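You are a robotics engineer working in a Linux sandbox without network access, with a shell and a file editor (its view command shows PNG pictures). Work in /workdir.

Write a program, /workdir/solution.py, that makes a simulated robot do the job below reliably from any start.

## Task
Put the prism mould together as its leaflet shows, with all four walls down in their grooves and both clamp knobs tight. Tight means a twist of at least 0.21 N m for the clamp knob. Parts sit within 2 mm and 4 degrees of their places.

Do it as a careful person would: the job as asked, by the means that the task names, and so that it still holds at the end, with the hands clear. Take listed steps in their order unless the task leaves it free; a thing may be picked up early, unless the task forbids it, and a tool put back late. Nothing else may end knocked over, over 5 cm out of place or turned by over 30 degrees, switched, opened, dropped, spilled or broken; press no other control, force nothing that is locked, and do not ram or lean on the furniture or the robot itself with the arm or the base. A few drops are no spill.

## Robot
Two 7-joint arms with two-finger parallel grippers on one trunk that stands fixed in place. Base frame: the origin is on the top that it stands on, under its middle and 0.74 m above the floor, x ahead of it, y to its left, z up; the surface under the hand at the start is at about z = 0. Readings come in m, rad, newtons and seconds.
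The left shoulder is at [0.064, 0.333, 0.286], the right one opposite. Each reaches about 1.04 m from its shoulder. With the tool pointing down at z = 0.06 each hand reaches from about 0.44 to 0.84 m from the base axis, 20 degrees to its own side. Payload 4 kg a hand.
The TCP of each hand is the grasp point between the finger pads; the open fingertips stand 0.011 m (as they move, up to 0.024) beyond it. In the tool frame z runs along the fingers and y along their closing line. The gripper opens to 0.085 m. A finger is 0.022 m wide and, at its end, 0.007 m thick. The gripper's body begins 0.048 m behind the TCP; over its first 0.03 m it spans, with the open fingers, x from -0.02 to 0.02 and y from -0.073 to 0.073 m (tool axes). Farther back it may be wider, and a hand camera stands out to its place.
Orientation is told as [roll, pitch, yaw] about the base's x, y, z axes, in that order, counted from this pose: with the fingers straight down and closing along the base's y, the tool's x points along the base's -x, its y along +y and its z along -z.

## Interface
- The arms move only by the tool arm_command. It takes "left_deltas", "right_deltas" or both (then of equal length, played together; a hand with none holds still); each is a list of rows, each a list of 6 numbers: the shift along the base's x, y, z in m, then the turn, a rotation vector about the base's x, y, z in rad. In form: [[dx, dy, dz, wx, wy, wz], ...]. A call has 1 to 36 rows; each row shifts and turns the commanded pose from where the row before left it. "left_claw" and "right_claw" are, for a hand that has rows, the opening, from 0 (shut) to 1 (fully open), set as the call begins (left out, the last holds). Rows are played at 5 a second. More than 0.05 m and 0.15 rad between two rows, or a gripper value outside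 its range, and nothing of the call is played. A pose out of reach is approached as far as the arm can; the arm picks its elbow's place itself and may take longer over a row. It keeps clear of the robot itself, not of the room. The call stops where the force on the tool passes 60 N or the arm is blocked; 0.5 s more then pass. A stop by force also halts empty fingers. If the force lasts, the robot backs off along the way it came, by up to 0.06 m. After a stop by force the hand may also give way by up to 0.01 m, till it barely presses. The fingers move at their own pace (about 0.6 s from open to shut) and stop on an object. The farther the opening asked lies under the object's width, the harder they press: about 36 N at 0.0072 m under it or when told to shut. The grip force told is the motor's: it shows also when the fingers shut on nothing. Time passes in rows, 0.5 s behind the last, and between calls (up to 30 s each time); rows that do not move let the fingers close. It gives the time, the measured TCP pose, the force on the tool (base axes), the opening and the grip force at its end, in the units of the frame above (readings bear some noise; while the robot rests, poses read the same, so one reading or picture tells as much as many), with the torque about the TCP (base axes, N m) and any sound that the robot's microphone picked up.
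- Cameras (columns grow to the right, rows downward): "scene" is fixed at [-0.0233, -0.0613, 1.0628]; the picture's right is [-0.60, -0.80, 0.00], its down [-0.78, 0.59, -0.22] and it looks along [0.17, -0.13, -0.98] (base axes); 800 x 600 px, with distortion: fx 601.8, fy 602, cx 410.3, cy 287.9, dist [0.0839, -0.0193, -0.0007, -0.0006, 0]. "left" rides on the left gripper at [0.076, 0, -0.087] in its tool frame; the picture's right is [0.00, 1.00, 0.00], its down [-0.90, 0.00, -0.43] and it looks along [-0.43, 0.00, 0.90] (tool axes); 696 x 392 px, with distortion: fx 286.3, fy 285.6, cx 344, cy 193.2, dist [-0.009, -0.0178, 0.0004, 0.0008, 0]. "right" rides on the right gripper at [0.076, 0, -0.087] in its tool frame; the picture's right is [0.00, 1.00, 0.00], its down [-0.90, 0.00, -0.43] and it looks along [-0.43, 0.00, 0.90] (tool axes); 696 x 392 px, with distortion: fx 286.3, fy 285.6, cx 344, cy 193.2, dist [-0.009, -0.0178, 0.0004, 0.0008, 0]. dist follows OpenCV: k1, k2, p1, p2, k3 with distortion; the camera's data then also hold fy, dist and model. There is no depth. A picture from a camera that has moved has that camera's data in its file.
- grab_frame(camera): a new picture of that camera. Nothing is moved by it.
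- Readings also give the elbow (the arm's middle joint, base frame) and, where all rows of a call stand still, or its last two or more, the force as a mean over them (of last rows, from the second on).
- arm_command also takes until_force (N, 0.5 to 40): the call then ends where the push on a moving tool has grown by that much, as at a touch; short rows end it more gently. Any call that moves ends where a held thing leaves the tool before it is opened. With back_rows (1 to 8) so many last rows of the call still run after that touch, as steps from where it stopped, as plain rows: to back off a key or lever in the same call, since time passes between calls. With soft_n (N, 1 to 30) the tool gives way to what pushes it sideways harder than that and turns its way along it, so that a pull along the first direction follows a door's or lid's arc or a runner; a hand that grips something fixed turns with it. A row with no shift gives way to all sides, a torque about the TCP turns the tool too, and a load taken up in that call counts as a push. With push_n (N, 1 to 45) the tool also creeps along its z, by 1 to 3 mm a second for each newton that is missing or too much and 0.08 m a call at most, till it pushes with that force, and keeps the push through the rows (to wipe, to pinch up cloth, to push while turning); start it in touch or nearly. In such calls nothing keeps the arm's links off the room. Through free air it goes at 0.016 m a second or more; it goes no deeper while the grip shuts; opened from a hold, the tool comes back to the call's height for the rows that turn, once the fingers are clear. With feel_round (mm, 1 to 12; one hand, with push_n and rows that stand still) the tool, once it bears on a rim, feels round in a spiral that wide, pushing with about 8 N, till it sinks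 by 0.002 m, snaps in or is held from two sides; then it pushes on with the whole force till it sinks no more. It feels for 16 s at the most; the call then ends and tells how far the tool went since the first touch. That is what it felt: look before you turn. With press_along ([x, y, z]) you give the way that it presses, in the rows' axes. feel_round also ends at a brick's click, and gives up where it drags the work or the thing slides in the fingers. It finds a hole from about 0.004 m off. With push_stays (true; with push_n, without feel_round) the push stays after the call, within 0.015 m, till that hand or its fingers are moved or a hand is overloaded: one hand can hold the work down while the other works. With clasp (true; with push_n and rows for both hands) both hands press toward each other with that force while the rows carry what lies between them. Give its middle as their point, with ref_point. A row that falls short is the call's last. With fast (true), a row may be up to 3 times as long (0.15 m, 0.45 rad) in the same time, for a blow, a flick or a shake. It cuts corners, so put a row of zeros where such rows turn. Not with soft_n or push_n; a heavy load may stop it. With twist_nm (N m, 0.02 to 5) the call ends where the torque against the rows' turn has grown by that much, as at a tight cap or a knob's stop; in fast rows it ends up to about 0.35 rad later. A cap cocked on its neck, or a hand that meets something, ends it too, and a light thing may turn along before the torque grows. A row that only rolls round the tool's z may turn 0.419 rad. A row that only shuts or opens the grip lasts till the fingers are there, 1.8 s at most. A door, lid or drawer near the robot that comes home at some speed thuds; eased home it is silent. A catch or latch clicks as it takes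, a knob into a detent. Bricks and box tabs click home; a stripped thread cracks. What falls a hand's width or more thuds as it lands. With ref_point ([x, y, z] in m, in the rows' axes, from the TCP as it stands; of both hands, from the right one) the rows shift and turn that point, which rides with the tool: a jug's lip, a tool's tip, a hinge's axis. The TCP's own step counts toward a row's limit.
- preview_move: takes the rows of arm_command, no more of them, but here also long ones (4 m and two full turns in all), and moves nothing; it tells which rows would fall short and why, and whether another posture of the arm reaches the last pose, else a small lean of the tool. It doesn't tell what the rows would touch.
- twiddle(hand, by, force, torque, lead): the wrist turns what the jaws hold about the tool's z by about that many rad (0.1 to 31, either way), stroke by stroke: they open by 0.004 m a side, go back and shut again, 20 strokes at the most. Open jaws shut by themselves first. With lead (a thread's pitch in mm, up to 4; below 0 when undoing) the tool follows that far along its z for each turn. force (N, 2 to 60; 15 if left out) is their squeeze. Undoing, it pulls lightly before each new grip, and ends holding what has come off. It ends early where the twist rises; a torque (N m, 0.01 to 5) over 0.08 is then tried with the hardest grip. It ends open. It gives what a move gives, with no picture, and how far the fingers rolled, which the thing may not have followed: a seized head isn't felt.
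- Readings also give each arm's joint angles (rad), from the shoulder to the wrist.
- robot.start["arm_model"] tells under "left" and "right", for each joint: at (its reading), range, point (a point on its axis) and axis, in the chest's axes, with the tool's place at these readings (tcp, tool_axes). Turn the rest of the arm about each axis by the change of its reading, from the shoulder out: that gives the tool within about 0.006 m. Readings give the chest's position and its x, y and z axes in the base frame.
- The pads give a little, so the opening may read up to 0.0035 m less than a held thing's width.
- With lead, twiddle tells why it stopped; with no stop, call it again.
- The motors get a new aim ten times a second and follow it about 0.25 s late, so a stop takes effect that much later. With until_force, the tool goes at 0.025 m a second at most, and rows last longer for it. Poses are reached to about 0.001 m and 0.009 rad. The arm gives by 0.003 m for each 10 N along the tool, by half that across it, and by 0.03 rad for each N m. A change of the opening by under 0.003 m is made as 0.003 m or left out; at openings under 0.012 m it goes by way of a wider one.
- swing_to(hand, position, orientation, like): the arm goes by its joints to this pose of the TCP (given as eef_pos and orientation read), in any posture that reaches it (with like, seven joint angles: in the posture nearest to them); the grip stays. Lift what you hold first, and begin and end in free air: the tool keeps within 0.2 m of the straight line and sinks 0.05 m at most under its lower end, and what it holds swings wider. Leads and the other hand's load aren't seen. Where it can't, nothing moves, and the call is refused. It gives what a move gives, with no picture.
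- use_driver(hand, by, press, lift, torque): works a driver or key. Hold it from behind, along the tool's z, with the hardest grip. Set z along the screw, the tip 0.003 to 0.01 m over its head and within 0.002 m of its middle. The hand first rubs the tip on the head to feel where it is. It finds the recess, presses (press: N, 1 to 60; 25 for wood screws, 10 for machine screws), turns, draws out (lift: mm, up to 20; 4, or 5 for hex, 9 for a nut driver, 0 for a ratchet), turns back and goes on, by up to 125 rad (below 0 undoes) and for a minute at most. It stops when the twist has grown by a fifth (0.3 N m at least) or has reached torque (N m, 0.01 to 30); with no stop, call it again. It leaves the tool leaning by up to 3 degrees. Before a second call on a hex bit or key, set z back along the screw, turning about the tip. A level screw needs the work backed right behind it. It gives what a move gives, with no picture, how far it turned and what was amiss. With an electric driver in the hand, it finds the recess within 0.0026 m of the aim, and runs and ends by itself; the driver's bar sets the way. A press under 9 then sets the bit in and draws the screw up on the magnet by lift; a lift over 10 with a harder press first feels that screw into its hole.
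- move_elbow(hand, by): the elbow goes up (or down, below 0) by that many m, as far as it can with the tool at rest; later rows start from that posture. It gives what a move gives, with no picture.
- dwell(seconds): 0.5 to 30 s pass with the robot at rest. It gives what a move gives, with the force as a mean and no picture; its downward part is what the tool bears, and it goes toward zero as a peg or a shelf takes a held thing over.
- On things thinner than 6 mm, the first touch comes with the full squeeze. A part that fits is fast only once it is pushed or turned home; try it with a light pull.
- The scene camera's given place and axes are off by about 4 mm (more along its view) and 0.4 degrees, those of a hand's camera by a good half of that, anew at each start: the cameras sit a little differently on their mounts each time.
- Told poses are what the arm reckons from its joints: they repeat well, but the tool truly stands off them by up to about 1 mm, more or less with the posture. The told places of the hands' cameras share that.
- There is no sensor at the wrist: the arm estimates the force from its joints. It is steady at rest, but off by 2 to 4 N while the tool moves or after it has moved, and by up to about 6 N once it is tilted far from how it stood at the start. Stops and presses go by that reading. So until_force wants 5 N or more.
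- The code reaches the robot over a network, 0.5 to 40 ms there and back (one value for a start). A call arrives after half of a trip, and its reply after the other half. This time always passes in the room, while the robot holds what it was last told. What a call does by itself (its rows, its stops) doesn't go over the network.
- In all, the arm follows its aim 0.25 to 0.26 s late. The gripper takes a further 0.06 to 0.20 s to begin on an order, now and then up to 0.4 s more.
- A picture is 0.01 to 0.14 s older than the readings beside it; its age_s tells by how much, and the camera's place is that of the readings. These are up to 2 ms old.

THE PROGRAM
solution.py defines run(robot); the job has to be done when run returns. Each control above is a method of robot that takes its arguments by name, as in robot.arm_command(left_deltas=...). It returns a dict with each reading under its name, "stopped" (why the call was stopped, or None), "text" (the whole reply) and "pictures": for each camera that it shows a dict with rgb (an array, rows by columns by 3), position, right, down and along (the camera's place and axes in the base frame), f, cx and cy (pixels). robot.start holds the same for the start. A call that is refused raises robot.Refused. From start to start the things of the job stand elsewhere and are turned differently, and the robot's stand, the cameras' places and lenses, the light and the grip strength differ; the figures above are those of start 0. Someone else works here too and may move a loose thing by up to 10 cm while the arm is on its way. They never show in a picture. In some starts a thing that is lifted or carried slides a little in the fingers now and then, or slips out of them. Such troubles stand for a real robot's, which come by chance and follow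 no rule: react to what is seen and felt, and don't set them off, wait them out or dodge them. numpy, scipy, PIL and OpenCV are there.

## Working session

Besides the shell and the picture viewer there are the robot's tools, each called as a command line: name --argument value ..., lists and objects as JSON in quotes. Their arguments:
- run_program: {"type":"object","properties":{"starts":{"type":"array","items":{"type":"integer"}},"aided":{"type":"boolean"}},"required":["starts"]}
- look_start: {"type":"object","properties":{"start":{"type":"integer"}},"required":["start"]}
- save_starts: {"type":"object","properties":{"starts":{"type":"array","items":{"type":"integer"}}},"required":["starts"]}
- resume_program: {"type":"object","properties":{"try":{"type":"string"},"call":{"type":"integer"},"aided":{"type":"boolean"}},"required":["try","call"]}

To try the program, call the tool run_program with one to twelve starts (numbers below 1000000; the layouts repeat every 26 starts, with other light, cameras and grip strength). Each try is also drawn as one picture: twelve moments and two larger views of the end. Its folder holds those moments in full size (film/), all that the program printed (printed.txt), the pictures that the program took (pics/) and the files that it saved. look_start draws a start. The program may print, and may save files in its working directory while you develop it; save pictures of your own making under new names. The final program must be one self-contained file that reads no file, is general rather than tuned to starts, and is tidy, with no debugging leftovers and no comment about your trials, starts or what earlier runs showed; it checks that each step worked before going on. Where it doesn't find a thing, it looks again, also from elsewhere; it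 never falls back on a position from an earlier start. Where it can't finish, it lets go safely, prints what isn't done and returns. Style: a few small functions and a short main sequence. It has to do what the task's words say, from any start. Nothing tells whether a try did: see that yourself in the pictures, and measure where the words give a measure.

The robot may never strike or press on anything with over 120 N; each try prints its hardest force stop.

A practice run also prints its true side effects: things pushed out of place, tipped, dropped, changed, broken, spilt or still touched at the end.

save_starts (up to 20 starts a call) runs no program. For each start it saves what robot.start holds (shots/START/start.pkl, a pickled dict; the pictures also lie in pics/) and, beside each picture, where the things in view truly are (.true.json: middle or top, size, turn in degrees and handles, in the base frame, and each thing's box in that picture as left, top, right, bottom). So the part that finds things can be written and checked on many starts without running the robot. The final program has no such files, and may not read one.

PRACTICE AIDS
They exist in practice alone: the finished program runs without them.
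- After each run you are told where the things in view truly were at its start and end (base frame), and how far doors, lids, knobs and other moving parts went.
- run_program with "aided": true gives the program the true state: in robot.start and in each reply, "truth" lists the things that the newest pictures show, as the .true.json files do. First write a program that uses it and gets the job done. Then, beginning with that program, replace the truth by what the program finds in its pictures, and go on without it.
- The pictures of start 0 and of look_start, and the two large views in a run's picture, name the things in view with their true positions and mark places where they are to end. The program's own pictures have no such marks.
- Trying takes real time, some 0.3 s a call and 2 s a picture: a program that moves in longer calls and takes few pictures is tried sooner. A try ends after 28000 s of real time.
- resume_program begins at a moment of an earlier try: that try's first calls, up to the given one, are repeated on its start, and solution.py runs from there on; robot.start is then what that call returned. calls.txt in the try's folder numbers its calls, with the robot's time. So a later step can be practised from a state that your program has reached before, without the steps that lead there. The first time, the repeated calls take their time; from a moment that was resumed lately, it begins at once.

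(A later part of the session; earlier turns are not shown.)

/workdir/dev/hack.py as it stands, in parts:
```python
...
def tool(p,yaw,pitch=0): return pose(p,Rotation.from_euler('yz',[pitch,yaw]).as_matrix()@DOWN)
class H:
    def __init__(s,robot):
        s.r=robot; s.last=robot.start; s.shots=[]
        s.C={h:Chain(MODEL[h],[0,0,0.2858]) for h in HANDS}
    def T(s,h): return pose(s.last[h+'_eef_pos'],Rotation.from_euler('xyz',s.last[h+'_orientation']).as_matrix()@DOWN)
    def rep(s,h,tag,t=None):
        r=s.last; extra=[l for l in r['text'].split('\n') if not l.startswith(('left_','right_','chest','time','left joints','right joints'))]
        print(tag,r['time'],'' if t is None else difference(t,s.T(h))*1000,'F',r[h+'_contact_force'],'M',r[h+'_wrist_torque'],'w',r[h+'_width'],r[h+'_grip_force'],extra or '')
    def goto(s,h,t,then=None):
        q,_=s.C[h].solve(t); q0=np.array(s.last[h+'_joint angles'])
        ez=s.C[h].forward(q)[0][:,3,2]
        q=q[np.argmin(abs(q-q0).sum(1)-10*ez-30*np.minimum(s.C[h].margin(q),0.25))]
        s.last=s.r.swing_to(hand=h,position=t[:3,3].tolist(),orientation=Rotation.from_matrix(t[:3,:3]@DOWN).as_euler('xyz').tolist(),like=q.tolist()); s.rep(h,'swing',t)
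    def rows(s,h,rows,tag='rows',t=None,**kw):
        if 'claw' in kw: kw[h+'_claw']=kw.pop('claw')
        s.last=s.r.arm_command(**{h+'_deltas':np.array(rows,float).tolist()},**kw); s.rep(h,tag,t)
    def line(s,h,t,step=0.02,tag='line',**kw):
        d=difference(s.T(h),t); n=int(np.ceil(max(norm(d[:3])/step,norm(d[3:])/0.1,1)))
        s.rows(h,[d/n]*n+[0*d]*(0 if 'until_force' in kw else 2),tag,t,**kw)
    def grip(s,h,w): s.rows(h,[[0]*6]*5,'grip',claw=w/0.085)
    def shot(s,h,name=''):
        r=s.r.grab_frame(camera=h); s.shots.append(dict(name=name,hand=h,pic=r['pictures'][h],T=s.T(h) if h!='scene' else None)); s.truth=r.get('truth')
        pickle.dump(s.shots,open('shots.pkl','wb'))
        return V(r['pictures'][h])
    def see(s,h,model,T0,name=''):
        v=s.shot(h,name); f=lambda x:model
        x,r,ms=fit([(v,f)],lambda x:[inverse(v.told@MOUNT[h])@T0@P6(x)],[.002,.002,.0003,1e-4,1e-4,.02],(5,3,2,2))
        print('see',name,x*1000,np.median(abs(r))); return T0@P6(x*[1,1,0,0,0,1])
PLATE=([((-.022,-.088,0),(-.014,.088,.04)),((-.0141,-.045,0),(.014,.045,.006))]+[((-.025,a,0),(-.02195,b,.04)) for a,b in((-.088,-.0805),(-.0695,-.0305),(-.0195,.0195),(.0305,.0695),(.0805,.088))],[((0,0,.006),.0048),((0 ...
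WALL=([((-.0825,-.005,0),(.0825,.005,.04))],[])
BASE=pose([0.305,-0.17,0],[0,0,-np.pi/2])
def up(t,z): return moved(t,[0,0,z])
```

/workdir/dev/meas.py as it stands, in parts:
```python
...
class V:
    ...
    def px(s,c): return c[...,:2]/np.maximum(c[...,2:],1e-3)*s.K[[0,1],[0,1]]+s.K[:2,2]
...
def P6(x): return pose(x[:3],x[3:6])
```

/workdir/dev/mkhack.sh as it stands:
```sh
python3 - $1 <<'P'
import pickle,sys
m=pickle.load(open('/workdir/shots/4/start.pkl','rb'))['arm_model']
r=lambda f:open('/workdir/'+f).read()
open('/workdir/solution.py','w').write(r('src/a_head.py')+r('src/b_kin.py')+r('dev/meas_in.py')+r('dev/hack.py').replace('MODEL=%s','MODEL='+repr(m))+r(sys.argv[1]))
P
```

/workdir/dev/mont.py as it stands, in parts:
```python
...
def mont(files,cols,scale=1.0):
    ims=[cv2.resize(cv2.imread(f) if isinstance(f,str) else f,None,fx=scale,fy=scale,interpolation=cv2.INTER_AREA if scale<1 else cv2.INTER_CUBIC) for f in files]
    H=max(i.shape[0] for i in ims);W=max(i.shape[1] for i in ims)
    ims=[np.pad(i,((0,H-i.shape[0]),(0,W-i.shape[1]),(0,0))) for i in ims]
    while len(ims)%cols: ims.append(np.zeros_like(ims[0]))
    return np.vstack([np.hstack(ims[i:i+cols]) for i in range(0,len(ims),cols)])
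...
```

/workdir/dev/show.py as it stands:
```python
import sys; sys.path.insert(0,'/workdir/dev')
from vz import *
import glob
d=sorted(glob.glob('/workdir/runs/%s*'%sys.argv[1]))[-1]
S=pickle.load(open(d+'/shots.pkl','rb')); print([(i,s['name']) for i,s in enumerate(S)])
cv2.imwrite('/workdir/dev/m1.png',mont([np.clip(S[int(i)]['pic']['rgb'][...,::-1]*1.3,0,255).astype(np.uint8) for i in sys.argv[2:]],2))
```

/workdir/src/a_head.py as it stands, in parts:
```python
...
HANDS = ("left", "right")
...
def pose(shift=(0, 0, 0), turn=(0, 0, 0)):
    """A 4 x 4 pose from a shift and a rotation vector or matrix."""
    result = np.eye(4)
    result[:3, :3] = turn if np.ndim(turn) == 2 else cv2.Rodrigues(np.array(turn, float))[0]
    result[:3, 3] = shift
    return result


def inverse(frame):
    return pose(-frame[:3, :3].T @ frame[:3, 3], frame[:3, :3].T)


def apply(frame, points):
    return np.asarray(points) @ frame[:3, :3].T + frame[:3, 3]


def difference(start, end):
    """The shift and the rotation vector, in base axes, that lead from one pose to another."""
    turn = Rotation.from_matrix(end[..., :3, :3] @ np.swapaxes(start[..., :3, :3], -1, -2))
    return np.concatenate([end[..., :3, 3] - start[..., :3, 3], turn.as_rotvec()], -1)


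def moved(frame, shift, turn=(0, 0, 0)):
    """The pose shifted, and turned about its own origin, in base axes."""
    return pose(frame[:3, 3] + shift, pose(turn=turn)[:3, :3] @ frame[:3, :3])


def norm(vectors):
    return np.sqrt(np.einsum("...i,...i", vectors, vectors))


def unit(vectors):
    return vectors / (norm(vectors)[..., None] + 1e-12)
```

```bash
cd /workdir
python3 - <<'E'
s=open('/workdir/dev/hack.py').read()
s=s.replace("s.shots=[]\n","s.shots=[]; s.aim={h:s.T(h) for h in HANDS}\n")
s=s.replace("s.rep(h,'swing',t)","s.rep(h,'swing',t); s.aim[h]=t")
s=s.replace("d=difference(s.T(h),t);","d=difference(s.aim[h],t);")
s=s.replace("else 2),tag,t,**kw)","""else 1),tag,t,**kw)
        if s.last['stopped']: t=moved(t,unit(d[:3])*(unit(d[:3])@(s.T(h)[:3,3]-t[:3,3])))
        s.aim[h]=t""")
s=s.replace("extra or '')","[e[:230] if 'changed by' not in e else 'TOUCH' for e in extra] or '')")
open('/workdir/dev/hack.py','w').write(s)
E
cat > dev/e3.py <<'E'
def run(robot):
    b=H(robot); h='right'
    b.goto('left',tool([0.4,0.35,0.35],0.5))
    def true(name,c):
        t=min([t for t in b.last['truth'] if name in t['name']],key=lambda t:norm(np.array(t['centre'])-c)); return pose(t['centre'][:2]+[0],[0,0,np.radians(t['yaw'])])@pose([0.0055*(name=='plate'),0,0])
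    def pick(name,c,model,G):
        while True:
            P=P0=true(name,c); b.goto(h,up(P@G,0.07)); b.rows(h,[[0]*6]*2,claw=1); P=b.see(h,model,P,name)
            b.line(h,up(P@G,0.05),claw=0.4); b.line(h,P@G)
            if norm(difference(P0,true(name,c))[:3])<0.003: break
            print('MOVED',difference(P0,true(name,c))); b.line(h,up(P@G,0.07))
        b.grip(h,0); b.line(h,up(P@G,0.09))
    for c,side in (([0.371,-0.377,0],-1),([0.431,-0.462,0],1)):
        G=tool([-0.0195,0,0.037],-np.pi/2*-side)
        pick('plate',c,PLATE,G)
        goal=BASE@pose([side*0.105,0,0.01],[0,0,0 if side>0 else np.pi])@G
        b.goto(h,up(goal,0.07))
        for off in ([[0.0012,0,0],[0.002,0,0],[0,0.002,0],[0,-0.0028,0]] if side<0 else [])+[[0,0,0]]:
            g=moved(goal,off); print('OFF',off)
            b.line(h,up(g,0.022)); b.line(h,up(g,-0.004),0.002,'down',until_force=10)
        b.grip(h,0.03); b.line(h,up(goal,0.08)); b.shot('scene'); b.rows(h,[[0]*6])
    G=tool([0,0,0.04],0)
    pick('wall',[0.33,0.015,0],WALL,G)
    goal=BASE@pose([0,0.075,0.01])@G
    b.goto(h,up(goal,0.08))
    for off in [[0,0,0],[0.0005,0,0],[-0.0005,0,0],[0.001,0,0],[-0.001,0,0],[0.0016,0,0],[0,0.0005,0],[0,-0.0005,0],[0,0.001,0],[0,-0.001,0],[0,0.0016,0],[0,0,0]]:
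        g=moved(goal,off); print('OFF',off)
        b.line(h,up(g,0.046)); b.line(h,up(g,0.025),0.0015,'down',until_force=5); b.shot(h,'in')
    b.line(h,up(g,-0.004),0.002,'down',until_force=10); b.grip(h,0.03); b.line(h,up(goal,0.08)); b.shot(h,'end')
E
bash dev/mkhack.sh dev/e3.py
```

```text
(no output)
```

run_program --starts '[4]' --aided true

```text
start 4: the program ran to its end; ended at 146 s after 85 calls; force stops 0; side effects: none; picture: runs/008_start4/film.png
truly, at the start (base frame, m): grooved end plate middle [0.371, -0.377, 0.02], turned 83.0 degrees; grooved end plate middle [0.431, -0.462, 0.02], turned 76.0 degrees; mould wall middle [0.124, -0.118, 0.02], turned -107.0 degrees; mould wall middle [0.299, 0.158, 0.02], turned 153.0 degrees; mould wall middle [0.33, 0.015, 0.02], turned -1.0 degrees; mould wall middle [0.447, 0.17, 0.02], turned 59.0 degrees; clamp knob middle [0.159, -0.288, 0.012], turned -104.0 degrees; clamp knob middle [0.167, -0.432, 0.012], turned 9.0 degrees; knob peg block middle [0.305, -0.56, 0.013], turned -90.0 degrees; prism mould leaflet middle [0.64, -0.172, 0.133], turned -89.0 degrees; prism mould base middle [0.305, -0.17, 0.014], turned -90.0 degrees; mortar prism middle [0.65, 0.246, 0.02], turned -85.0 degrees
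truly, at the end (base frame, m): grooved end plate middle [0.305, -0.07, 0.03], turned 90.0 degrees; grooved end plate middle [0.305, -0.269, 0.03], turned -90.0 degrees; mould wall middle [0.124, -0.118, 0.02], turned -107.0 degrees; mould wall middle [0.299, 0.158, 0.02], turned 153.0 degrees; mould wall middle [0.38, -0.17, 0.03], turned -90.0 degrees; mould wall middle [0.447, 0.17, 0.02], turned 59.0 degrees; clamp knob middle [0.159, -0.288, 0.012], turned -104.0 degrees; clamp knob middle [0.167, -0.432, 0.012], turned 9.0 degrees; prism mould base middle [0.305, -0.17, 0.014], turned -90.0 degrees; prism mould leaflet middle [0.64, -0.172, 0.133], turned -89.0 degrees; mortar prism middle [0.65, 0.37, 0.02], turned -87.0 degrees; knob peg block middle [0.305, -0.56, 0.013], turned -90.0 degrees; mortar prism middle [0.65, 0.308, 0.02], turned -92.0 degrees; mortar prism middle [0.65, 0.246, 0.02], turned -85.0 degrees
 w 0.01 25.7 
OFF [-0.0005, 0, 0]
line 96.0 [-0.1 -0.3 -0.1 -2.  -0.   1.8] F [-1.9, -0.3, -4.0] M [-0.17, -0.36, -0.23] w 0.01 25.9 
down 99.3 [ 0.3  0.  -0.1 -2.  -0.   1.8] F [-1.0, -1.7, -4.7] M [0.03, -0.21, -0.04] w 0.01 26.1 
OFF [0.001, 0, 0]
line 100.5 [ 0.3 -0.6  0.3 -2.  -0.   1.8] F [-1.5, -0.3, -5.4] M [-0.26, -0.19, -0.22] w 0.01 25.3 
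down 103.8 [-0.3  0.1 -0.3 -2.  -0.   1.8] F [-0.3, -1.7, -5.0] M [0.05, 0.02, 0.03] w 0.01 26.5 
OFF [-0.001, 0, 0]
line 104.9 [ 0.  -0.4  0.  -2.  -0.   1.8] F [-2.1, 0.3, -5.0] M [-0.35, -0.55, -0.28] w 0.01 25.5 
down 107.5 [ 0.9 -0.2  8.6 -2.  -0.   1.8] F [-0.7, -1.8, -4.0] M [0.02, -0.31, -0.09] w 0.01 26.1 ['TOUCH']
OFF [0.0016, 0, 0]
line 108.4 [ 0.4  0.3  0.2 -2.  -0.   1.8] F [-2.3, -1.1, -6.0] M [0.03, -0.26, -0.16] w 0.01 25.8 
down 111.7 [-0.7   0.4   0.2  -2.    3.    1.79] F [-3.1, -1.3, -4.9] M [0.05, -0.16, -0.05] w 0.01 25.5 
OFF [0, 0.0005, 0]
line 112.9 [ 0.2 -0.1  0.  -1.  -0.   1.8] F [-0.4, -1.2, -5.1] M [-0.01, 0.01, -0.26] w 0.01 25.6 
down 116.2 [ 0.3  0.3 -0.2 -1.  -0.   1.8] F [-1.1, -1.0, -5.5] M [-0.01, -0.25, -0.06] w 0.01 26.2 
OFF [0, -0.0005, 0]
line 117.3 [-0.4  0.2  0.1 -1.  -0.   1.8] F [-1.2, -0.2, -4.7] M [-0.06, -0.27, -0.17] w 0.01 26.4 
down 120.7 [ 0.2  0.4 -0.  -1.  -0.   1.8] F [-1.4, -0.8, -4.8] M [-0.03, -0.32, 0.05] w 0.01 25.6 
OFF [0, 0.001, 0]
line 121.8 [ 0.   0.5 -0.1 -1.  -0.   1.8] F [-0.2, -0.8, -5.5] M [-0.11, -0.21, -0.11] w 0.01 25.9 
down 125.1 [ 0.   0.4 -0.  -1.  -0.   1.8] F [-0.4, -0.5, -4.2] M [-0.03, -0.28, 0.02] w 0.01 26.0 
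OFF [0, -0.001, 0]
line 126.2 [-0.4  0.2 -0.1 -1.  -0.   1.8] F [-2.3, 0.0, -5.7] M [-0.16, -0.47, -0.25] w 0.01 25.7 
down 129.6 [-0.1  0.6 -0.3 -1.  -0.   1.8] F [0.3, 0.0, -4.2] M [-0.05, -0.15, -0.03] w 0.01 25.9 
OFF [0, 0.0016, 0]
line 130.7 [-0.3 -0.5  0.1 -1.  -0.   1.8] F [-0.1, -0.5, -5.5] M [-0.18, -0.11, -0.17] w 0.01 26.3 
down 134.0 [ 0.1 -0.1 -0.  -1.  -0.   1.8] F [-2.1, -0.4, -5.6] M [0.0, -0.36, -0.02] w 0.01 26.1 
OFF [0, 0, 0]
line 135.2 [-0.1  0.3 -0.2 -1.  -0.   1.8] F [-2.4, 0.5, -5.4] M [-0.18, -0.38, -0.24] w 0.01 25.6 
down 138.5 [ 0.3  0.3 -0.5 -1.  -0.   1.8] F [-1.4, 1.6, -5.1] M [-0.37, -0.21, -0.15] w 0.01 25.1 
down 142.4 [ 0.3   0.4   3.8   4.   -2.    1.79] F [0.5, -0.2, -3.2] M [-0.22, -0.03, -0.08] w 0.01 25.9 ['TOUCH']
grip 144.3  F [-1.3, 0.6, 0.4] M [-0.48, -0.28, -0.08] w 0.0296 0.0 
line 146.0 [ 0.1 -0.5 -0.6  4.   0.   1.8] F [-1.1, -1.2, -0.1] M [-0.01, -0.22, -0.05] w 0.0296 0.1
```

```bash
cd /workdir; d=$(ls -d runs/* | tail -1); sed 's/  */ /g' $d/printed.txt | grep "^OFF\|^down\|MOVED" | cut -c1-160
```

```text
OFF [0.0012, 0, 0]
down 20.3 [-0.8 -0.1 13.1 3. 0. 2. ] F [-2.7, -1.1, -8.8] M [-0.07, -0.41, 0.06] w 0.0108 25.8 ['TOUCH']
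OFF [0.002, 0, 0]
down 22.9 [-0.2 -0.1 20.8 3. 0. 2. ] F [-1.7, 0.3, -7.4] M [-0.12, -0.35, -0.03] w 0.0108 25.8 ['TOUCH']
OFF [0, 0.002, 0]
down 25.5 [ 0.2 -0.1 20.8 7. 2.01 1.99] F [-2.2, -1.5, -6.3] M [0.09, -0.41, 0.04] w 0.0108 25.4 ['TOUCH']
OFF [0, -0.0028, 0]
down 28.1 [-0.2 -0.2 20.7 4. -2. 1. ] F [-1.0, -2.2, -5.9] M [0.03, -0.25, 0.06] w 0.0108 25.2 ['TOUCH']
OFF [0, 0, 0]
down 32.5 [-0.1 -0.3 4. 2. -2. 1. ] F [0.1, -1.2, -4.8] M [-0.06, 0.06, 0.05] w 0.0108 25.7 ['TOUCH']
OFF [0, 0, 0]
down 67.2 [0.2 0.1 4. 2. 0. 3. ] F [-0.9, 0.3, -5.2] M [-0.21, -0.28, -0.1] w 0.0108 25.5 ['TOUCH']
OFF [0, 0, 0]
down 90.4 [-0.1 0.3 -0.2 -2. 0. -0.2] F [-0.4, -0.2, -4.8] M [-0.17, -0.24, -0.05] w 0.01 25.8 
OFF [0.0005, 0, 0]
down 94.8 [-0.4 -0.1 -0.4 -2. -0. 1.8] F [-0.5, 0.1, -4.4] M [-0.14, -0.18, -0.09] w 0.01 25.7 
OFF [-0.0005, 0, 0]
down 99.3 [ 0.3 0. -0.1 -2. -0. 1.8] F [-1.0, -1.7, -4.7] M [0.03, -0.21, -0.04] w 0.01 26.1 
OFF [0.001, 0, 0]
down 103.8 [-0.3 0.1 -0.3 -2. -0. 1.8] F [-0.3, -1.7, -5.0] M [0.05, 0.02, 0.03] w 0.01 26.5 
OFF [-0.001, 0, 0]
down 107.5 [ 0.9 -0.2 8.6 -2. -0. 1.8] F [-0.7, -1.8, -4.0] M [0.02, -0.31, -0.09] w 0.01 26.1 ['TOUCH']
OFF [0.0016, 0, 0]
down 111.7 [-0.7 0.4 0.2 -2. 3. 1.79] F [-3.1, -1.3, -4.9] M [0.05, -0.16, -0.05] w 0.01 25.5 
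OFF [0, 0.0005, 0]
down 116.2 [ 0.3 0.3 -0.2 -1. -0. 1.8] F [-1.1, -1.0, -5.5] M [-0.01, -0.25, -0.06] w 0.01 26.2 
OFF [0, -0.0005, 0]
down 120.7 [ 0.2 0.4 -0. -1. -0. 1.8] F [-1.4, -0.8, -4.8] M [-0.03, -0.32, 0.05] w 0.01 25.6 
OFF [0, 0.001, 0]
down 125.1 [ 0. 0.4 -0. -1. -0. 1.8] F [-0.4, -0.5, -4.2] M [-0.03, -0.28, 0.02] w 0.01 26.0 
OFF [0, -0.001, 0]
down 129.6 [-0.1 0.6 -0.3 -1. -0. 1.8] F [0.3, 0.0, -4.2] M [-0.05, -0.15, -0.03] w 0.01 25.9 
OFF [0, 0.0016, 0]
down 134.0 [ 0.1 -0.1 -0. -1. -0. 1.8] F [-2.1, -0.4, -5.6] M [0.0, -0.36, -0.02] w 0.01 26.1 
OFF [0, 0, 0]
down 138.5 [ 0.3 0.3 -0.5 -1. -0. 1.8] F [-1.4, 1.6, -5.1] M [-0.37, -0.21, -0.15] w 0.01 25.1 
down 142.4 [ 0.3 0.4 3.8 4. -2. 1.79] F [0.5, -0.2, -3.2] M [-0.22, -0.03, -0.08] w 0.01 25.9 ['TOUCH']
```

```bash
cd /workdir
cat > dev/t4.py <<'E'
exec(open('/workdir/dev/meas.py').read())
S=pickle.load(open('runs/004_start4/shots.pkl','rb'))
m=P6(np.array([2.07,1.1,0,0.9,0.8,-0.8])/1000)
for s in S:
    if s['name']!='knob': continue
    v=V(s['pic']); C=v.told@m; im=v.rgb.astype(float)
    br=((im[...,0]-im[...,2])/(im.sum(2)+30)>0.17).astype(np.uint8)
    n,l,st,ce=cv2.connectedComponentsWithStats(cv2.morphologyEx(br,cv2.MORPH_CLOSE,np.ones((5,5))))
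    k=1+np.argmin(norm(ce[1:]-v.px(apply(inverse(C),[0.159,-0.288,0.012])))); y,x=np.nonzero(l==k)
    d=np.c_[x,y,np.ones(len(x))]@np.linalg.inv(v.K).T@C[:3,:3].T; P=C[:3,3]+d*((0.011-C[2,3])/d[:,2])[:,None]
    e=np.linalg.eigh(np.cov(P[:,:2].T)); a=e[1][:,1]; print(P.mean(0),np.degrees(np.arctan2(a[1],a[0])),np.sqrt(12*e[0]))
S=pickle.load(open('runs/004_start4/shots.pkl','rb'))
ws=[s['pic']['rgb'][...,::-1] for s in S if s['name']=='wall']
S8=pickle.load(open('runs/008_start4/shots.pkl','rb'))
cv2.imwrite('dev/m1.png',mont([np.clip(k[:260]*1.5,0,255).astype(np.uint8) for k in (ws[0],S8[-1]['pic']['rgb'][...,::-1])],1,2))
E
python3 dev/t4.py
```

```text
[ 0.1666 -0.2932  0.011 ] 145.08494703567345 [0.0141 0.0401]
[ 0.1675 -0.2918  0.011 ] 147.12141473487668 [0.0152 0.0401]
[ 0.1669 -0.2905  0.011 ] 150.54419429672313 [0.0176 0.0427]
```

View /workdir/dev/m1.png

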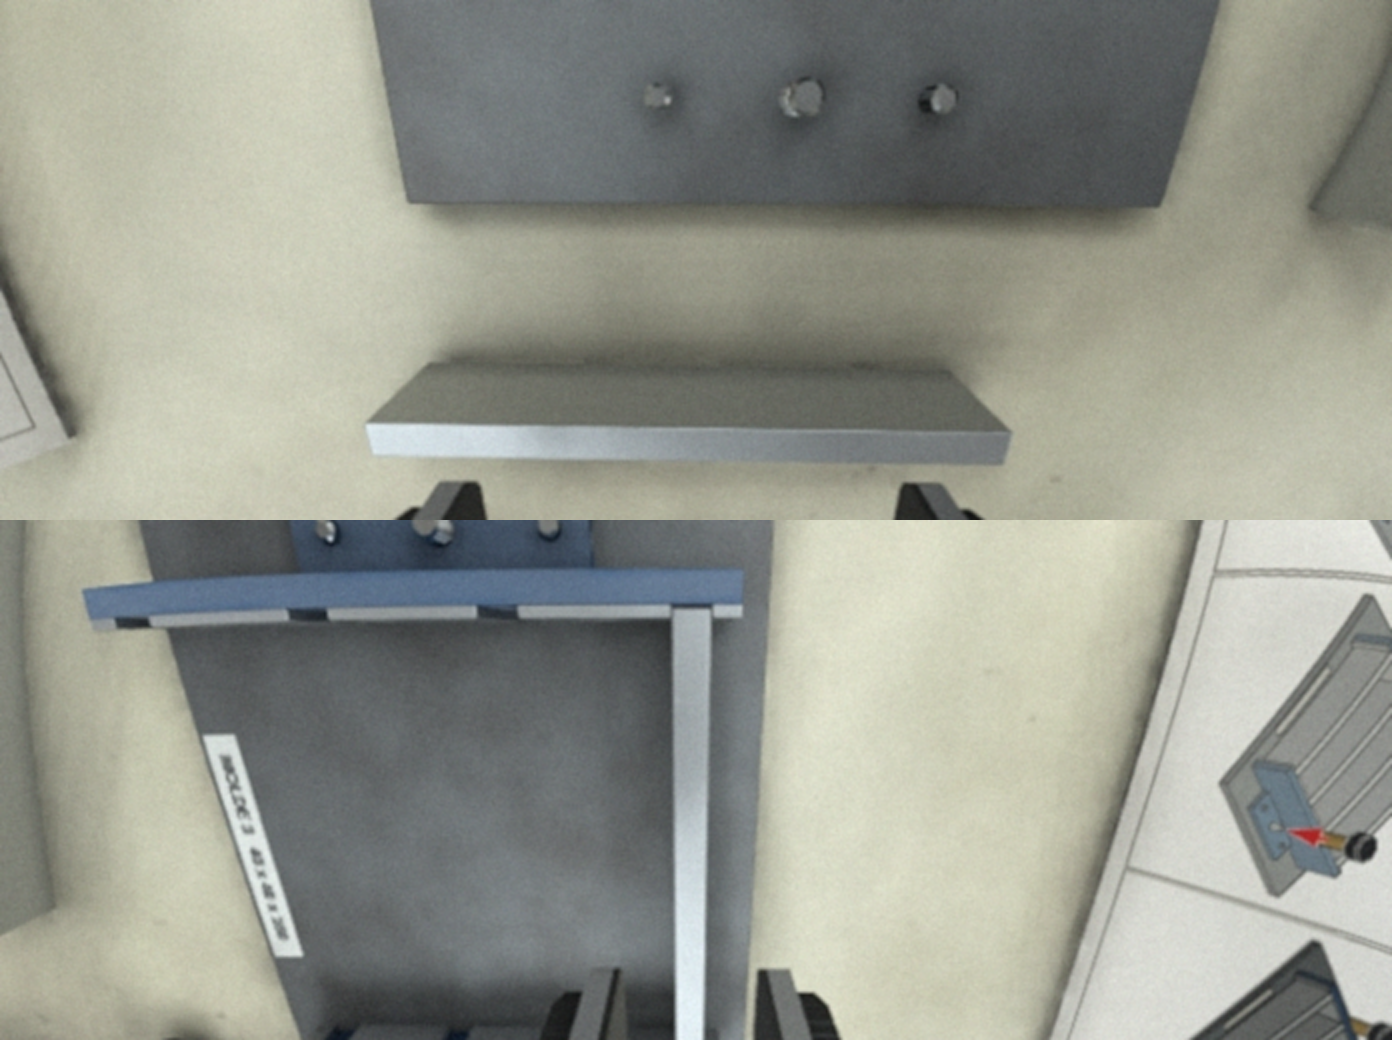

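```bash
cd /workdir; cat > dev/e5.py <<'E'
def run(robot):
    b=H(robot); h='left'
    def kn(): 
        r=[(t['centre'],t['yaw'],t['tilt']) for t in b.last['truth'] if 'knob' in t['name'] and 'clamp' in t['name'] and t['centre'][1]>-0.4]; print('   K',r); return r
    b.goto('right',tool([0.4,-0.55,0.3],-1.57))
    a=np.radians(147); K=pose([0.159,-0.288,0.012],Rotation.from_euler('yz',[np.radians(81),a]).as_matrix())@pose([0,0,-0.031])
    al=np.radians(61)
    G=tool([0,0,0.054],0,-al)@pose([0,0,-0.014])@pose(turn=[0,0,np.pi])
    print((K@G))
    b.goto(h,tool([0.25,-0.15,0.25],a+np.pi))
    b.goto(h,up(K@G,0.07)); b.rows(h,[[0]*6]*2,claw=0.65); b.shot(h,'knob'); kn()
    b.line(h,K@G); b.grip(h,0); b.line(h,up(K@G,0.1)); b.shot(h,'held'); kn()
    b.line(h,moved(K@G,[0.1,0.15,0.2]))
    S=pose([0.33,0.03,0],[0,0,np.radians(-130)])
    b.goto(h,up(S@G,0.08)); b.shot(h,'held'); kn(); b.line(h,up(S@G,0.006)); b.line(h,up(S@G,-0.004),0.001,until_force=5); kn()
    b.grip(h,0.05); kn(); b.line(h,up(S@G,0.08)); 
    c=kn()[0][0]
    G=tool([0,0,0.068],0); S=pose(c[:2]+[0],[0,0,-1])
    b.goto(h,up(S@G,0.06)); b.shot(h,'stand'); b.line(h,S@G); b.grip(h,0); b.line(h,up(S@G,0.07)); b.shot(h,'held'); kn()
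    S=pose([0.305,-0.065,0.016],[0,0,-1])
    b.line(h,up(S@G,0.06)); b.line(h,up(S@G,0.016)); b.shot(h,'over'); kn()
    b.line(h,up(S@G,0.0),0.001,until_force=6); kn()
    for i in range(3):
        b.last=robot.twiddle(hand=h,by=[3,25,31][i],lead=1.25,torque=0.3); b.rep(h,'tw',S@G); print([l for l in b.last['text'].split('\n') if not l.startswith(('left_','right_'))],b.last['stopped']); kn()
    b.shot(h,'end')
E
bash dev/mkhack.sh dev/e5.py
```

```text
(no output)
```

resume_program --try "008_start4" --call 85 --aided true

```text
start 4: the program crashed; ended at 154 s after 3 calls; force stops 0; side effects: none; picture: runs/009_start4/film.png
truly, at the start (base frame, m): grooved end plate middle [0.371, -0.377, 0.02], turned 83.0 degrees; grooved end plate middle [0.431, -0.462, 0.02], turned 76.0 degrees; mould wall middle [0.124, -0.118, 0.02], turned -107.0 degrees; mould wall middle [0.299, 0.158, 0.02], turned 153.0 degrees; mould wall middle [0.33, 0.015, 0.02], turned -1.0 degrees; mould wall middle [0.447, 0.17, 0.02], turned 59.0 degrees; clamp knob middle [0.159, -0.288, 0.012], turned -104.0 degrees; clamp knob middle [0.167, -0.432, 0.012], turned 9.0 degrees; knob peg block middle [0.305, -0.56, 0.013], turned -90.0 degrees; prism mould leaflet middle [0.64, -0.172, 0.133], turned -89.0 degrees; prism mould base middle [0.305, -0.17, 0.014], turned -90.0 degrees; mortar prism middle [0.65, 0.246, 0.02], turned -85.0 degrees
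truly, at the end (base frame, m): grooved end plate middle [0.305, -0.07, 0.03], turned 90.0 degrees; grooved end plate middle [0.305, -0.269, 0.03], turned -90.0 degrees; mould wall middle [0.124, -0.118, 0.02], turned -107.0 degrees; mould wall middle [0.299, 0.158, 0.02], turned 153.0 degrees; mould wall middle [0.38, -0.17, 0.03], turned -90.0 degrees; mould wall middle [0.447, 0.17, 0.02], turned 59.0 degrees; clamp knob middle [0.159, -0.288, 0.012], turned -104.0 degrees; clamp knob middle [0.167, -0.432, 0.012], turned 9.0 degrees; prism mould base middle [0.305, -0.17, 0.014], turned -90.0 degrees; knob peg block middle [0.305, -0.56, 0.013], turned -90.0 degrees; prism mould leaflet middle [0.64, -0.172, 0.133], turned -89.0 degrees
swing 149.8 [ 0.   0.   0.3  2.   2.  -4. ] F [-0.2, -0.2, -0.7] M [-0.1, -0.14, -0.14] w 0.0296 0.0 
[[-0.79  0.54  0.29  0.14]
 [ 0.51  0.84 -0.19 -0.27]
 [-0.34 -0.   -0.94  0.03]
 [ 0.    0.    0.    1.  ]]
swing 153.5 [-0.1  -0.5  -0.6   3.61  0.04 -3.04] F [1.9, 0.6, 0.8] M [0.21, 0.34, 0.36] w 0.0852 0.0 
Traceback (most recent call last):
  File "solution.py", line 229, in run
    b.goto(h,up(K@G,0.07)); b.rows(h,[[0]*6]*2,claw=0.65); b.shot(h,'knob'); kn()
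    ~~~~~~^^^^^^^^^^^^^^^^
  File "solution.py", line 197, in goto
    s.last=s.r.swing_to(hand=h,position=t[:3,3].tolist(),orientation=Rotation.from_matrix(t[:3,:3]@DOWN).as_euler('xyz').tolist(),like=q.tolist()); s.rep(h,'swing',t); s.aim[h]=t
           ~~~~~~~~~~~~^^^^^^^^^^^^^^^^^^^^^^^^^^^^^^^^^^^^^^^^^^^^^^^^^^^^^^^^^^^^^^^^^^^^^^^^^^^^^^^^^^^^^^^^^^^^^^^^^^^^^^^^^^^^^^^^^^^^^^^^^^^
Refused: it found no way there; nothing moved
```

```bash
cd /workdir; d=$(ls -d runs/* | tail -1); sed 's/  */ /g' $d/printed.txt | head -38| cut -c1-200; python3 dev/show.py 009 0 1 3 4 5 6
```

```text
swing 149.8 [ 0. 0. 0.3 2. 2. -4. ] F [-0.2, -0.2, -0.7] M [-0.1, -0.14, -0.14] w 0.0296 0.0 
[[-0.79 0.54 0.29 0.14]
 [ 0.51 0.84 -0.19 -0.27]
 [-0.34 -0. -0.94 0.03]
 [ 0. 0. 0. 1. ]]
swing 153.5 [-0.1 -0.5 -0.6 3.61 0.04 -3.04] F [1.9, 0.6, 0.8] M [0.21, 0.34, 0.36] w 0.0852 0.0 
Traceback (most recent call last):
 File "solution.py", line 229, in run
 b.goto(h,up(K@G,0.07)); b.rows(h,[[0]*6]*2,claw=0.65); b.shot(h,'knob'); kn()
 ~~~~~~^^^^^^^^^^^^^^^^
 File "solution.py", line 197, in goto
 s.last=s.r.swing_to(hand=h,position=t[:3,3].tolist(),orientation=Rotation.from_matrix(t[:3,:3]@DOWN).as_euler('xyz').tolist(),like=q.tolist()); s.rep(h,'swing',t); s.aim[h]=t
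 ~~~~~~~~~~~~^^^^^^^^^^^^^^^^^^^^^^^^^^^^^^^^^^^^^^^^^^^^^^^^^^^^^^^^^^^^^^^^^^^^^^^^^^^^^^^^^^^^^^^^^^^^^^^^^^^^^^^^^^^^^^^^^^^^^^^^^^^
Refused: it found no way there; nothing movedTraceback (most recent call last):
  File "/workdir/dev/show.py", line 5, in <module>
    S=pickle.load(open(d+'/shots.pkl','rb')); print([(i,s['name']) for i,s in enumerate(S)])
                  ~~~~^^^^^^^^^^^^^^^^^^^^^
FileNotFoundError: [Errno 2] No such file or directory: '/workdir/runs/009_start4/shots.pkl'
```

```bash
cd /workdir; cat > dev/e5.py <<'E'
def run(robot):
    b=H(robot); h='right'
    BASE=pose([0.305,-0.02,0],[0,0,-np.pi/2])
    def kn(): 
        r=[(t['centre'],t['yaw'],t['tilt']) for t in b.last['truth'] if 'knob' in t['name'] and 'clamp' in t['name'] and t['centre'][1]>-0.4]; print('   K',r); return r
    b.goto('left',tool([0.45,0.4,0.35],0.5))
    P=pose([0.315,-0.225,0],[0,0,np.radians(86)])@pose([0.0055,0,0]); G=tool([-0.0195,0,0.037],np.pi/2)
    b.goto(h,up(P@G,0.07)); b.line(h,up(P@G,0.05),claw=0.4); b.line(h,P@G); b.grip(h,0); b.line(h,up(P@G,0.09))
    goal=BASE@pose([-0.105,0,0.01],[0,0,np.pi])@G
    b.line(h,up(goal,0.07)); b.line(h,up(goal,0.022)); b.line(h,up(goal,-0.004),0.002,'down',until_force=15); b.grip(h,0.03); b.line(h,up(goal,0.08))
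    b.goto(h,tool([0.458,-0.167,0.1],1.57)); b.rows(h,[[0]*6]*4,claw=1); v=b.shot(h,'knob'); b.rows(h,[[0]*6]); c=np.array(kn()[0][0])
    C=v.told; im=v.rgb.astype(float)
    br=((im[...,0]-im[...,2])/(im.sum(2)+30)>0.19).astype(np.uint8)
    n,l,st,ce=cv2.connectedComponentsWithStats(cv2.morphologyEx(br,cv2.MORPH_CLOSE,np.ones((5,5))))
    k=1+np.argmin(norm(ce[1:]-v.px(apply(inverse(C),c)))+1000*(st[1:,4]<200)); y,x=np.nonzero(l==k)
    d=np.c_[x,y,np.ones(len(x))]@np.linalg.inv(v.K).T@C[:3,:3].T; P=C[:3,3]+d*((0.011-C[2,3])/d[:,2])[:,None]
    a=np.linalg.eigh(np.cov(P[:,:2].T))[1][:,1]; a*=np.sign(a@(c-P.mean(0))[:2]); a=np.arctan2(a[1],a[0]); print(np.degrees(a))
    K=pose(c,Rotation.from_euler('yz',[np.radians(81),a]).as_matrix())@pose([0,0,-0.031])
    G=tool([0,0,0.054],0,-np.radians(55))@pose([0,0,-0.015])@pose(turn=[0,0,0]); G=pose(turn=[0,0,0])@G
    print(K@G)
    b.goto(h,up(K@G,0.07)); b.rows(h,[[0]*6]*2,claw=0.65); b.shot(h,'knob'); kn()
    b.line(h,K@G); b.grip(h,0); b.line(h,up(K@G,0.1)); b.shot(h,'held'); kn()
    S=pose([0.34,0.0,0.01],[0,0,np.radians(150)])
    b.goto(h,up(S@G,0.08)); b.shot(h,'held'); kn(); b.line(h,up(S@G,0.006)); b.line(h,up(S@G,-0.004),0.001,until_force=5); kn()
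    b.grip(h,0.05); kn(); b.line(h,up(S@G,0.08)); 
    c=kn()[0][0]
    G=tool([0,0,0.068],0); S=pose(c[:2]+[0.01],[0,0,1.57])
    b.goto(h,up(S@G,0.06)); b.shot(h,'stand'); b.line(h,S@G); b.grip(h,0); b.line(h,up(S@G,0.07)); b.shot(h,'held'); kn()
    S=pose([0.305,0.085,0.016],[0,0,1.57])
    b.line(h,up(S@G,0.06)); b.line(h,up(S@G,0.016)); b.shot(h,'over'); kn()
    b.line(h,up(S@G,0.0),0.001,until_force=6); kn()
    for i in range(3):
        b.last=robot.twiddle(hand=h,by=[3,25,31][i],lead=1.25,torque=0.3); b.rep(h,'tw',S@G); print([l for l in b.last['text'].split('\n') if not l.startswith(('left_','right_'))],b.last['stopped']); kn()
    b.shot(h,'end')
E
bash dev/mkhack.sh dev/e5.py
```

```text
(no output)
```

run_program --starts '[10]' --aided true

```text
start 10: the program ran to its end; ended at 219 s after 42 calls; force stops 0; side effects: none; picture: runs/010_start10/film.png
truly, at the start (base frame, m): grooved end plate middle [0.315, -0.225, 0.02], turned 86.0 degrees; grooved end plate middle [0.401, -0.333, 0.02], turned -82.0 degrees; mould wall middle [0.122, 0.129, 0.02], turned 70.0 degrees; mould wall middle [0.325, 0.336, 0.02], turned -96.0 degrees; mould wall middle [0.268, 0.179, 0.02], turned 34.0 degrees; mould wall middle [0.452, 0.279, 0.02], turned 48.0 degrees; clamp knob middle [0.226, -0.462, 0.019], turned -87.0 degrees; clamp knob middle [0.458, -0.167, 0.012], turned 7.0 degrees; prism mould leaflet middle [0.638, 0.028, 0.133], turned -89.0 degrees; knob peg block middle [0.293, -0.437, 0.013], turned -69.0 degrees; prism mould base middle [0.305, -0.02, 0.014], turned -90.0 degrees; mortar prism middle [0.65, 0.396, 0.02], turned -85.0 degrees
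truly, at the end (base frame, m): grooved end plate middle [0.31, -0.09, 0.03], turned -81.0 degrees; grooved end plate middle [0.401, -0.333, 0.02], turned -82.0 degrees; mould wall middle [0.122, 0.129, 0.02], turned 70.0 degrees; mould wall middle [0.325, 0.336, 0.02], turned -96.0 degrees; mould wall middle [0.268, 0.179, 0.02], turned 34.0 degrees; mould wall middle [0.452, 0.279, 0.02], turned 48.0 degrees; clamp knob middle [0.226, -0.462, 0.019], turned -87.0 degrees; clamp knob middle [0.305, 0.085, 0.049], turned 127.0 degrees; prism mould base middle [0.305, -0.02, 0.014], turned -90.0 degrees; prism mould leaflet middle [0.638, 0.028, 0.133], turned -89.0 degrees; mortar prism middle [0.65, 0.396, 0.02], turned -85.0 degrees; mortar prism middle [0.65, 0.458, 0.02], turned -92.0 degrees; mortar prism middle [0.65, 0.52, 0.02], turned -87.0 degrees
34, -0.4] w 0.0297 27.8 
   K [([0.338, 0.001, 0.12], -53.0, 2)]
line 60.0 [-0.34 -0.36 -0.1   3.52 -1.93  3.27] F [-1.3, -1.3, -2.1] M [-0.03, -0.16, -0.22] w 0.0297 28.2 
line 62.5 [-0.24 -0.06  4.6   4.51 -0.19  3.27] F [-1.3, -1.7, -0.7] M [0.06, -0.1, -0.35] w 0.0297 27.5 ['TOUCH']
   K [([0.338, 0.001, 0.041], -53.0, 2)]
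grip 64.4  F [-1.2, -1.8, -1.2] M [0.06, -0.1, -0.36] w 0.0497 0.0 
   K [([0.336, 0.002, 0.041], -53.0, 1)]
line 65.9 [-0.64  0.24  0.4   3.52 -1.93  3.27] F [-0.6, -0.5, -5.2] M [0.2, 0.7, -0.17] w 0.0497 0.0 
   K [([0.336, 0.002, 0.041], -53.0, 0)]
swing 71.8 [-0.2 -0.3  0.   2.  -2.  -3. ] F [-0.7, 1.3, -1.8] M [-0.14, 0.06, -0.16] w 0.0497 0.0 
line 73.3 [ 0.3 -0.2 -0.2  2.  -2.  -3. ] F [-0.4, 0.0, -0.6] M [-0.11, 0.04, -0.05] w 0.0497 0.1 
grip 75.2  F [-0.1, 0.3, -0.5] M [-0.14, 0.0, 0.01] w 0.0315 27.9 
line 76.8 [-0.1   0.2   0.2   1.99 -4.   -3.  ] F [-0.1, -0.7, -3.1] M [0.15, 0.02, -0.08] w 0.0315 27.7 
   K [([0.336, 0.002, 0.111], -53.0, 1)]
line 78.7 [-0.1  0.  -0.3  2.  -2.  -3. ] F [-0.7, -0.5, -1.0] M [0.2, -0.06, -0.15] w 0.0315 27.8 
line 80.0 [ 0.2  -0.3  -0.5   1.99 -4.   -3.  ] F [-0.7, 0.6, -0.2] M [-0.13, -0.06, -0.05] w 0.0315 27.9 
   K [([0.305, 0.085, 0.063], -53.0, 1)]
line 82.5 [ 0.3  0.2  7.5  2.  -2.  -3. ] F [-1.4, 0.3, -0.3] M [-0.02, -0.21, 0.03] w 0.0315 27.6 ['TOUCH']
   K [([0.305, 0.085, 0.055], -53.0, 0)]
tw 99.5 [  -0.4     0.6     6.9     3.72   -1.81 -905.  ] F [0.3, 0.5, -1.6] M [0.04, 0.13, -0.02] w 0.0471 0.1 ['fingers rolled: 3.002', 'strokes: 2']
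['time: 99.5', 'chest position: [-0.0001, -0.0, 0.2859]', 'chest axes: [[1.0, 0.0, 0.0], [0.0, 1.0, 0.0], [0.0, 0.0, 1.0]]', 'fingers rolled: 3.002', 'strokes: 2'] None
   K [([0.305, 0.085, 0.054], 135.0, 0)]
tw 159.1 [    1.2      0.6      5.       6.5      4.67 -1082.98] F [0.0, 0.0, 0.3] M [0.09, 0.04, -0.17] w 0.0471 0.0 ['fingers rolled: 12.741', 'strokes: 5']
['time: 159.1', 'chest position: [-0.0001, -0.0, 0.2859]', 'chest axes: [[1.0, 0.0, 0.0], [0.0, 1.0, 0.0], [0.0, 0.0, 1.0]]', 'fingers rolled: 12.741', 'strokes: 5'] None
   K [([0.305, 0.085, 0.051], 126.0, 0)]
tw 218.6 [    0.9      1.5      2.8      2.48   -10.1  -1087.02] F [-1.4, 0.8, -1.4] M [-0.09, -0.29, 0.04] w 0.0471 0.1 ['fingers rolled: 12.566', 'strokes: 5']
['time: 218.6', 'chest position: [-0.0001, -0.0, 0.2859]', 'chest axes: [[1.0, 0.0, 0.0], [0.0, 1.0, 0.0], [0.0, 0.0, 1.0]]', 'fingers rolled: 12.566', 'strokes: 5'] None
   K [([0.305, 0.085, 0.049], 127.0, 0)]
```

```bash
cd /workdir; d=$(ls -d runs/* | tail -1); sed 's/  */ /g' $d/printed.txt | sed -n '9p;22,60p'| cut -c1-330; python3 dev/show.py 010 1 2 4 5 6 7
```

```text
down 25.6 [ 6.6 -127.3 67.7 11.85 -8.22 -36.54] F [-2.4, 0.8, -7.3] M [-0.22, -0.23, 0.1] w 0.0108 27.6 ['right hand out of reach, approached as far as the arm can: row 5 (row 5: joint 1 at its end (1 is at the shoulder); short by 0.003 m and 0.017 rad)']
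rows 46.6 F [-1.1, 0.4, -0.6] M [0.03, -0.23, 0.02] w 0.0552 0.1 
 K [([0.458, -0.167, 0.012], 7.0, 81)]
line 48.1 [0.21 0.01 0.42 1.03 3.45 0.58] F [-0.6, 0.6, -0.5] M [-0.05, -0.13, 0.02] w 0.0552 0.1 
grip 50.0 F [-0.1, 0.3, 0.1] M [-0.04, -0.04, 0.06] w 0.0297 27.4 
line 51.7 [-0.19 0.01 0.32 0.83 2.57 -1.86] F [-1.3, 1.1, -2.3] M [-0.1, -0.05, -0.09] w 0.0297 27.7 
 K [([0.457, -0.167, 0.112], 7.0, 81)]
swing 58.4 [-0.14 -0.46 -0.3 4.51 -0.2 1.27] F [-0.5, -1.3, -3.8] M [0.18, 0.34, -0.4] w 0.0297 27.8 
 K [([0.338, 0.001, 0.12], -53.0, 2)]
line 60.0 [-0.34 -0.36 -0.1 3.52 -1.93 3.27] F [-1.3, -1.3, -2.1] M [-0.03, -0.16, -0.22] w 0.0297 28.2 
line 62.5 [-0.24 -0.06 4.6 4.51 -0.19 3.27] F [-1.3, -1.7, -0.7] M [0.06, -0.1, -0.35] w 0.0297 27.5 ['TOUCH']
 K [([0.338, 0.001, 0.041], -53.0, 2)]
grip 64.4 F [-1.2, -1.8, -1.2] M [0.06, -0.1, -0.36] w 0.0497 0.0 
 K [([0.336, 0.002, 0.041], -53.0, 1)]
line 65.9 [-0.64 0.24 0.4 3.52 -1.93 3.27] F [-0.6, -0.5, -5.2] M [0.2, 0.7, -0.17] w 0.0497 0.0 
 K [([0.336, 0.002, 0.041], -53.0, 0)]
swing 71.8 [-0.2 -0.3 0. 2. -2. -3. ] F [-0.7, 1.3, -1.8] M [-0.14, 0.06, -0.16] w 0.0497 0.0 
line 73.3 [ 0.3 -0.2 -0.2 2. -2. -3. ] F [-0.4, 0.0, -0.6] M [-0.11, 0.04, -0.05] w 0.0497 0.1 
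grip 75.2 F [-0.1, 0.3, -0.5] M [-0.14, 0.0, 0.01] w 0.0315 27.9 
line 76.8 [-0.1 0.2 0.2 1.99 -4. -3. ] F [-0.1, -0.7, -3.1] M [0.15, 0.02, -0.08] w 0.0315 27.7 
 K [([0.336, 0.002, 0.111], -53.0, 1)]
line 78.7 [-0.1 0. -0.3 2. -2. -3. ] F [-0.7, -0.5, -1.0] M [0.2, -0.06, -0.15] w 0.0315 27.8 
line 80.0 [ 0.2 -0.3 -0.5 1.99 -4. -3. ] F [-0.7, 0.6, -0.2] M [-0.13, -0.06, -0.05] w 0.0315 27.9 
 K [([0.305, 0.085, 0.063], -53.0, 1)]
line 82.5 [ 0.3 0.2 7.5 2. -2. -3. ] F [-1.4, 0.3, -0.3] M [-0.02, -0.21, 0.03] w 0.0315 27.6 ['TOUCH']
 K [([0.305, 0.085, 0.055], -53.0, 0)]
tw 99.5 [ -0.4 0.6 6.9 3.72 -1.81 -905. ] F [0.3, 0.5, -1.6] M [0.04, 0.13, -0.02] w 0.0471 0.1 ['fingers rolled: 3.002', 'strokes: 2']
['time: 99.5', 'chest position: [-0.0001, -0.0, 0.2859]', 'chest axes: [[1.0, 0.0, 0.0], [0.0, 1.0, 0.0], [0.0, 0.0, 1.0]]', 'fingers rolled: 3.002', 'strokes: 2'] None
 K [([0.305, 0.085, 0.054], 135.0, 0)]
tw 159.1 [ 1.2 0.6 5. 6.5 4.67 -1082.98] F [0.0, 0.0, 0.3] M [0.09, 0.04, -0.17] w 0.0471 0.0 ['fingers rolled: 12.741', 'strokes: 5']
['time: 159.1', 'chest position: [-0.0001, -0.0, 0.2859]', 'chest axes: [[1.0, 0.0, 0.0], [0.0, 1.0, 0.0], [0.0, 0.0, 1.0]]', 'fingers rolled: 12.741', 'strokes: 5'] None
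 K [([0.305, 0.085, 0.051], 126.0, 0)]
tw 218.6 [ 0.9 1.5 2.8 2.48 -10.1 -1087.02] F [-1.4, 0.8, -1.4] M [-0.09, -0.29, 0.04] w 0.0471 0.1 ['fingers rolled: 12.566', 'strokes: 5']
['time: 218.6', 'chest position: [-0.0001, -0.0, 0.2859]', 'chest axes: [[1.0, 0.0, 0.0], [0.0, 1.0, 0.0], [0.0, 0.0, 1.0]]', 'fingers rolled: 12.566', 'strokes: 5'] None
 K [([0.305, 0.085, 0.049], 127.0, 0)]
[(0, 'knob'), (1, 'knob'), (2, 'held'), (3, 'held'), (4, 'stand'), (5, 'held'), (6, 'over'), (7, 'end')]
```

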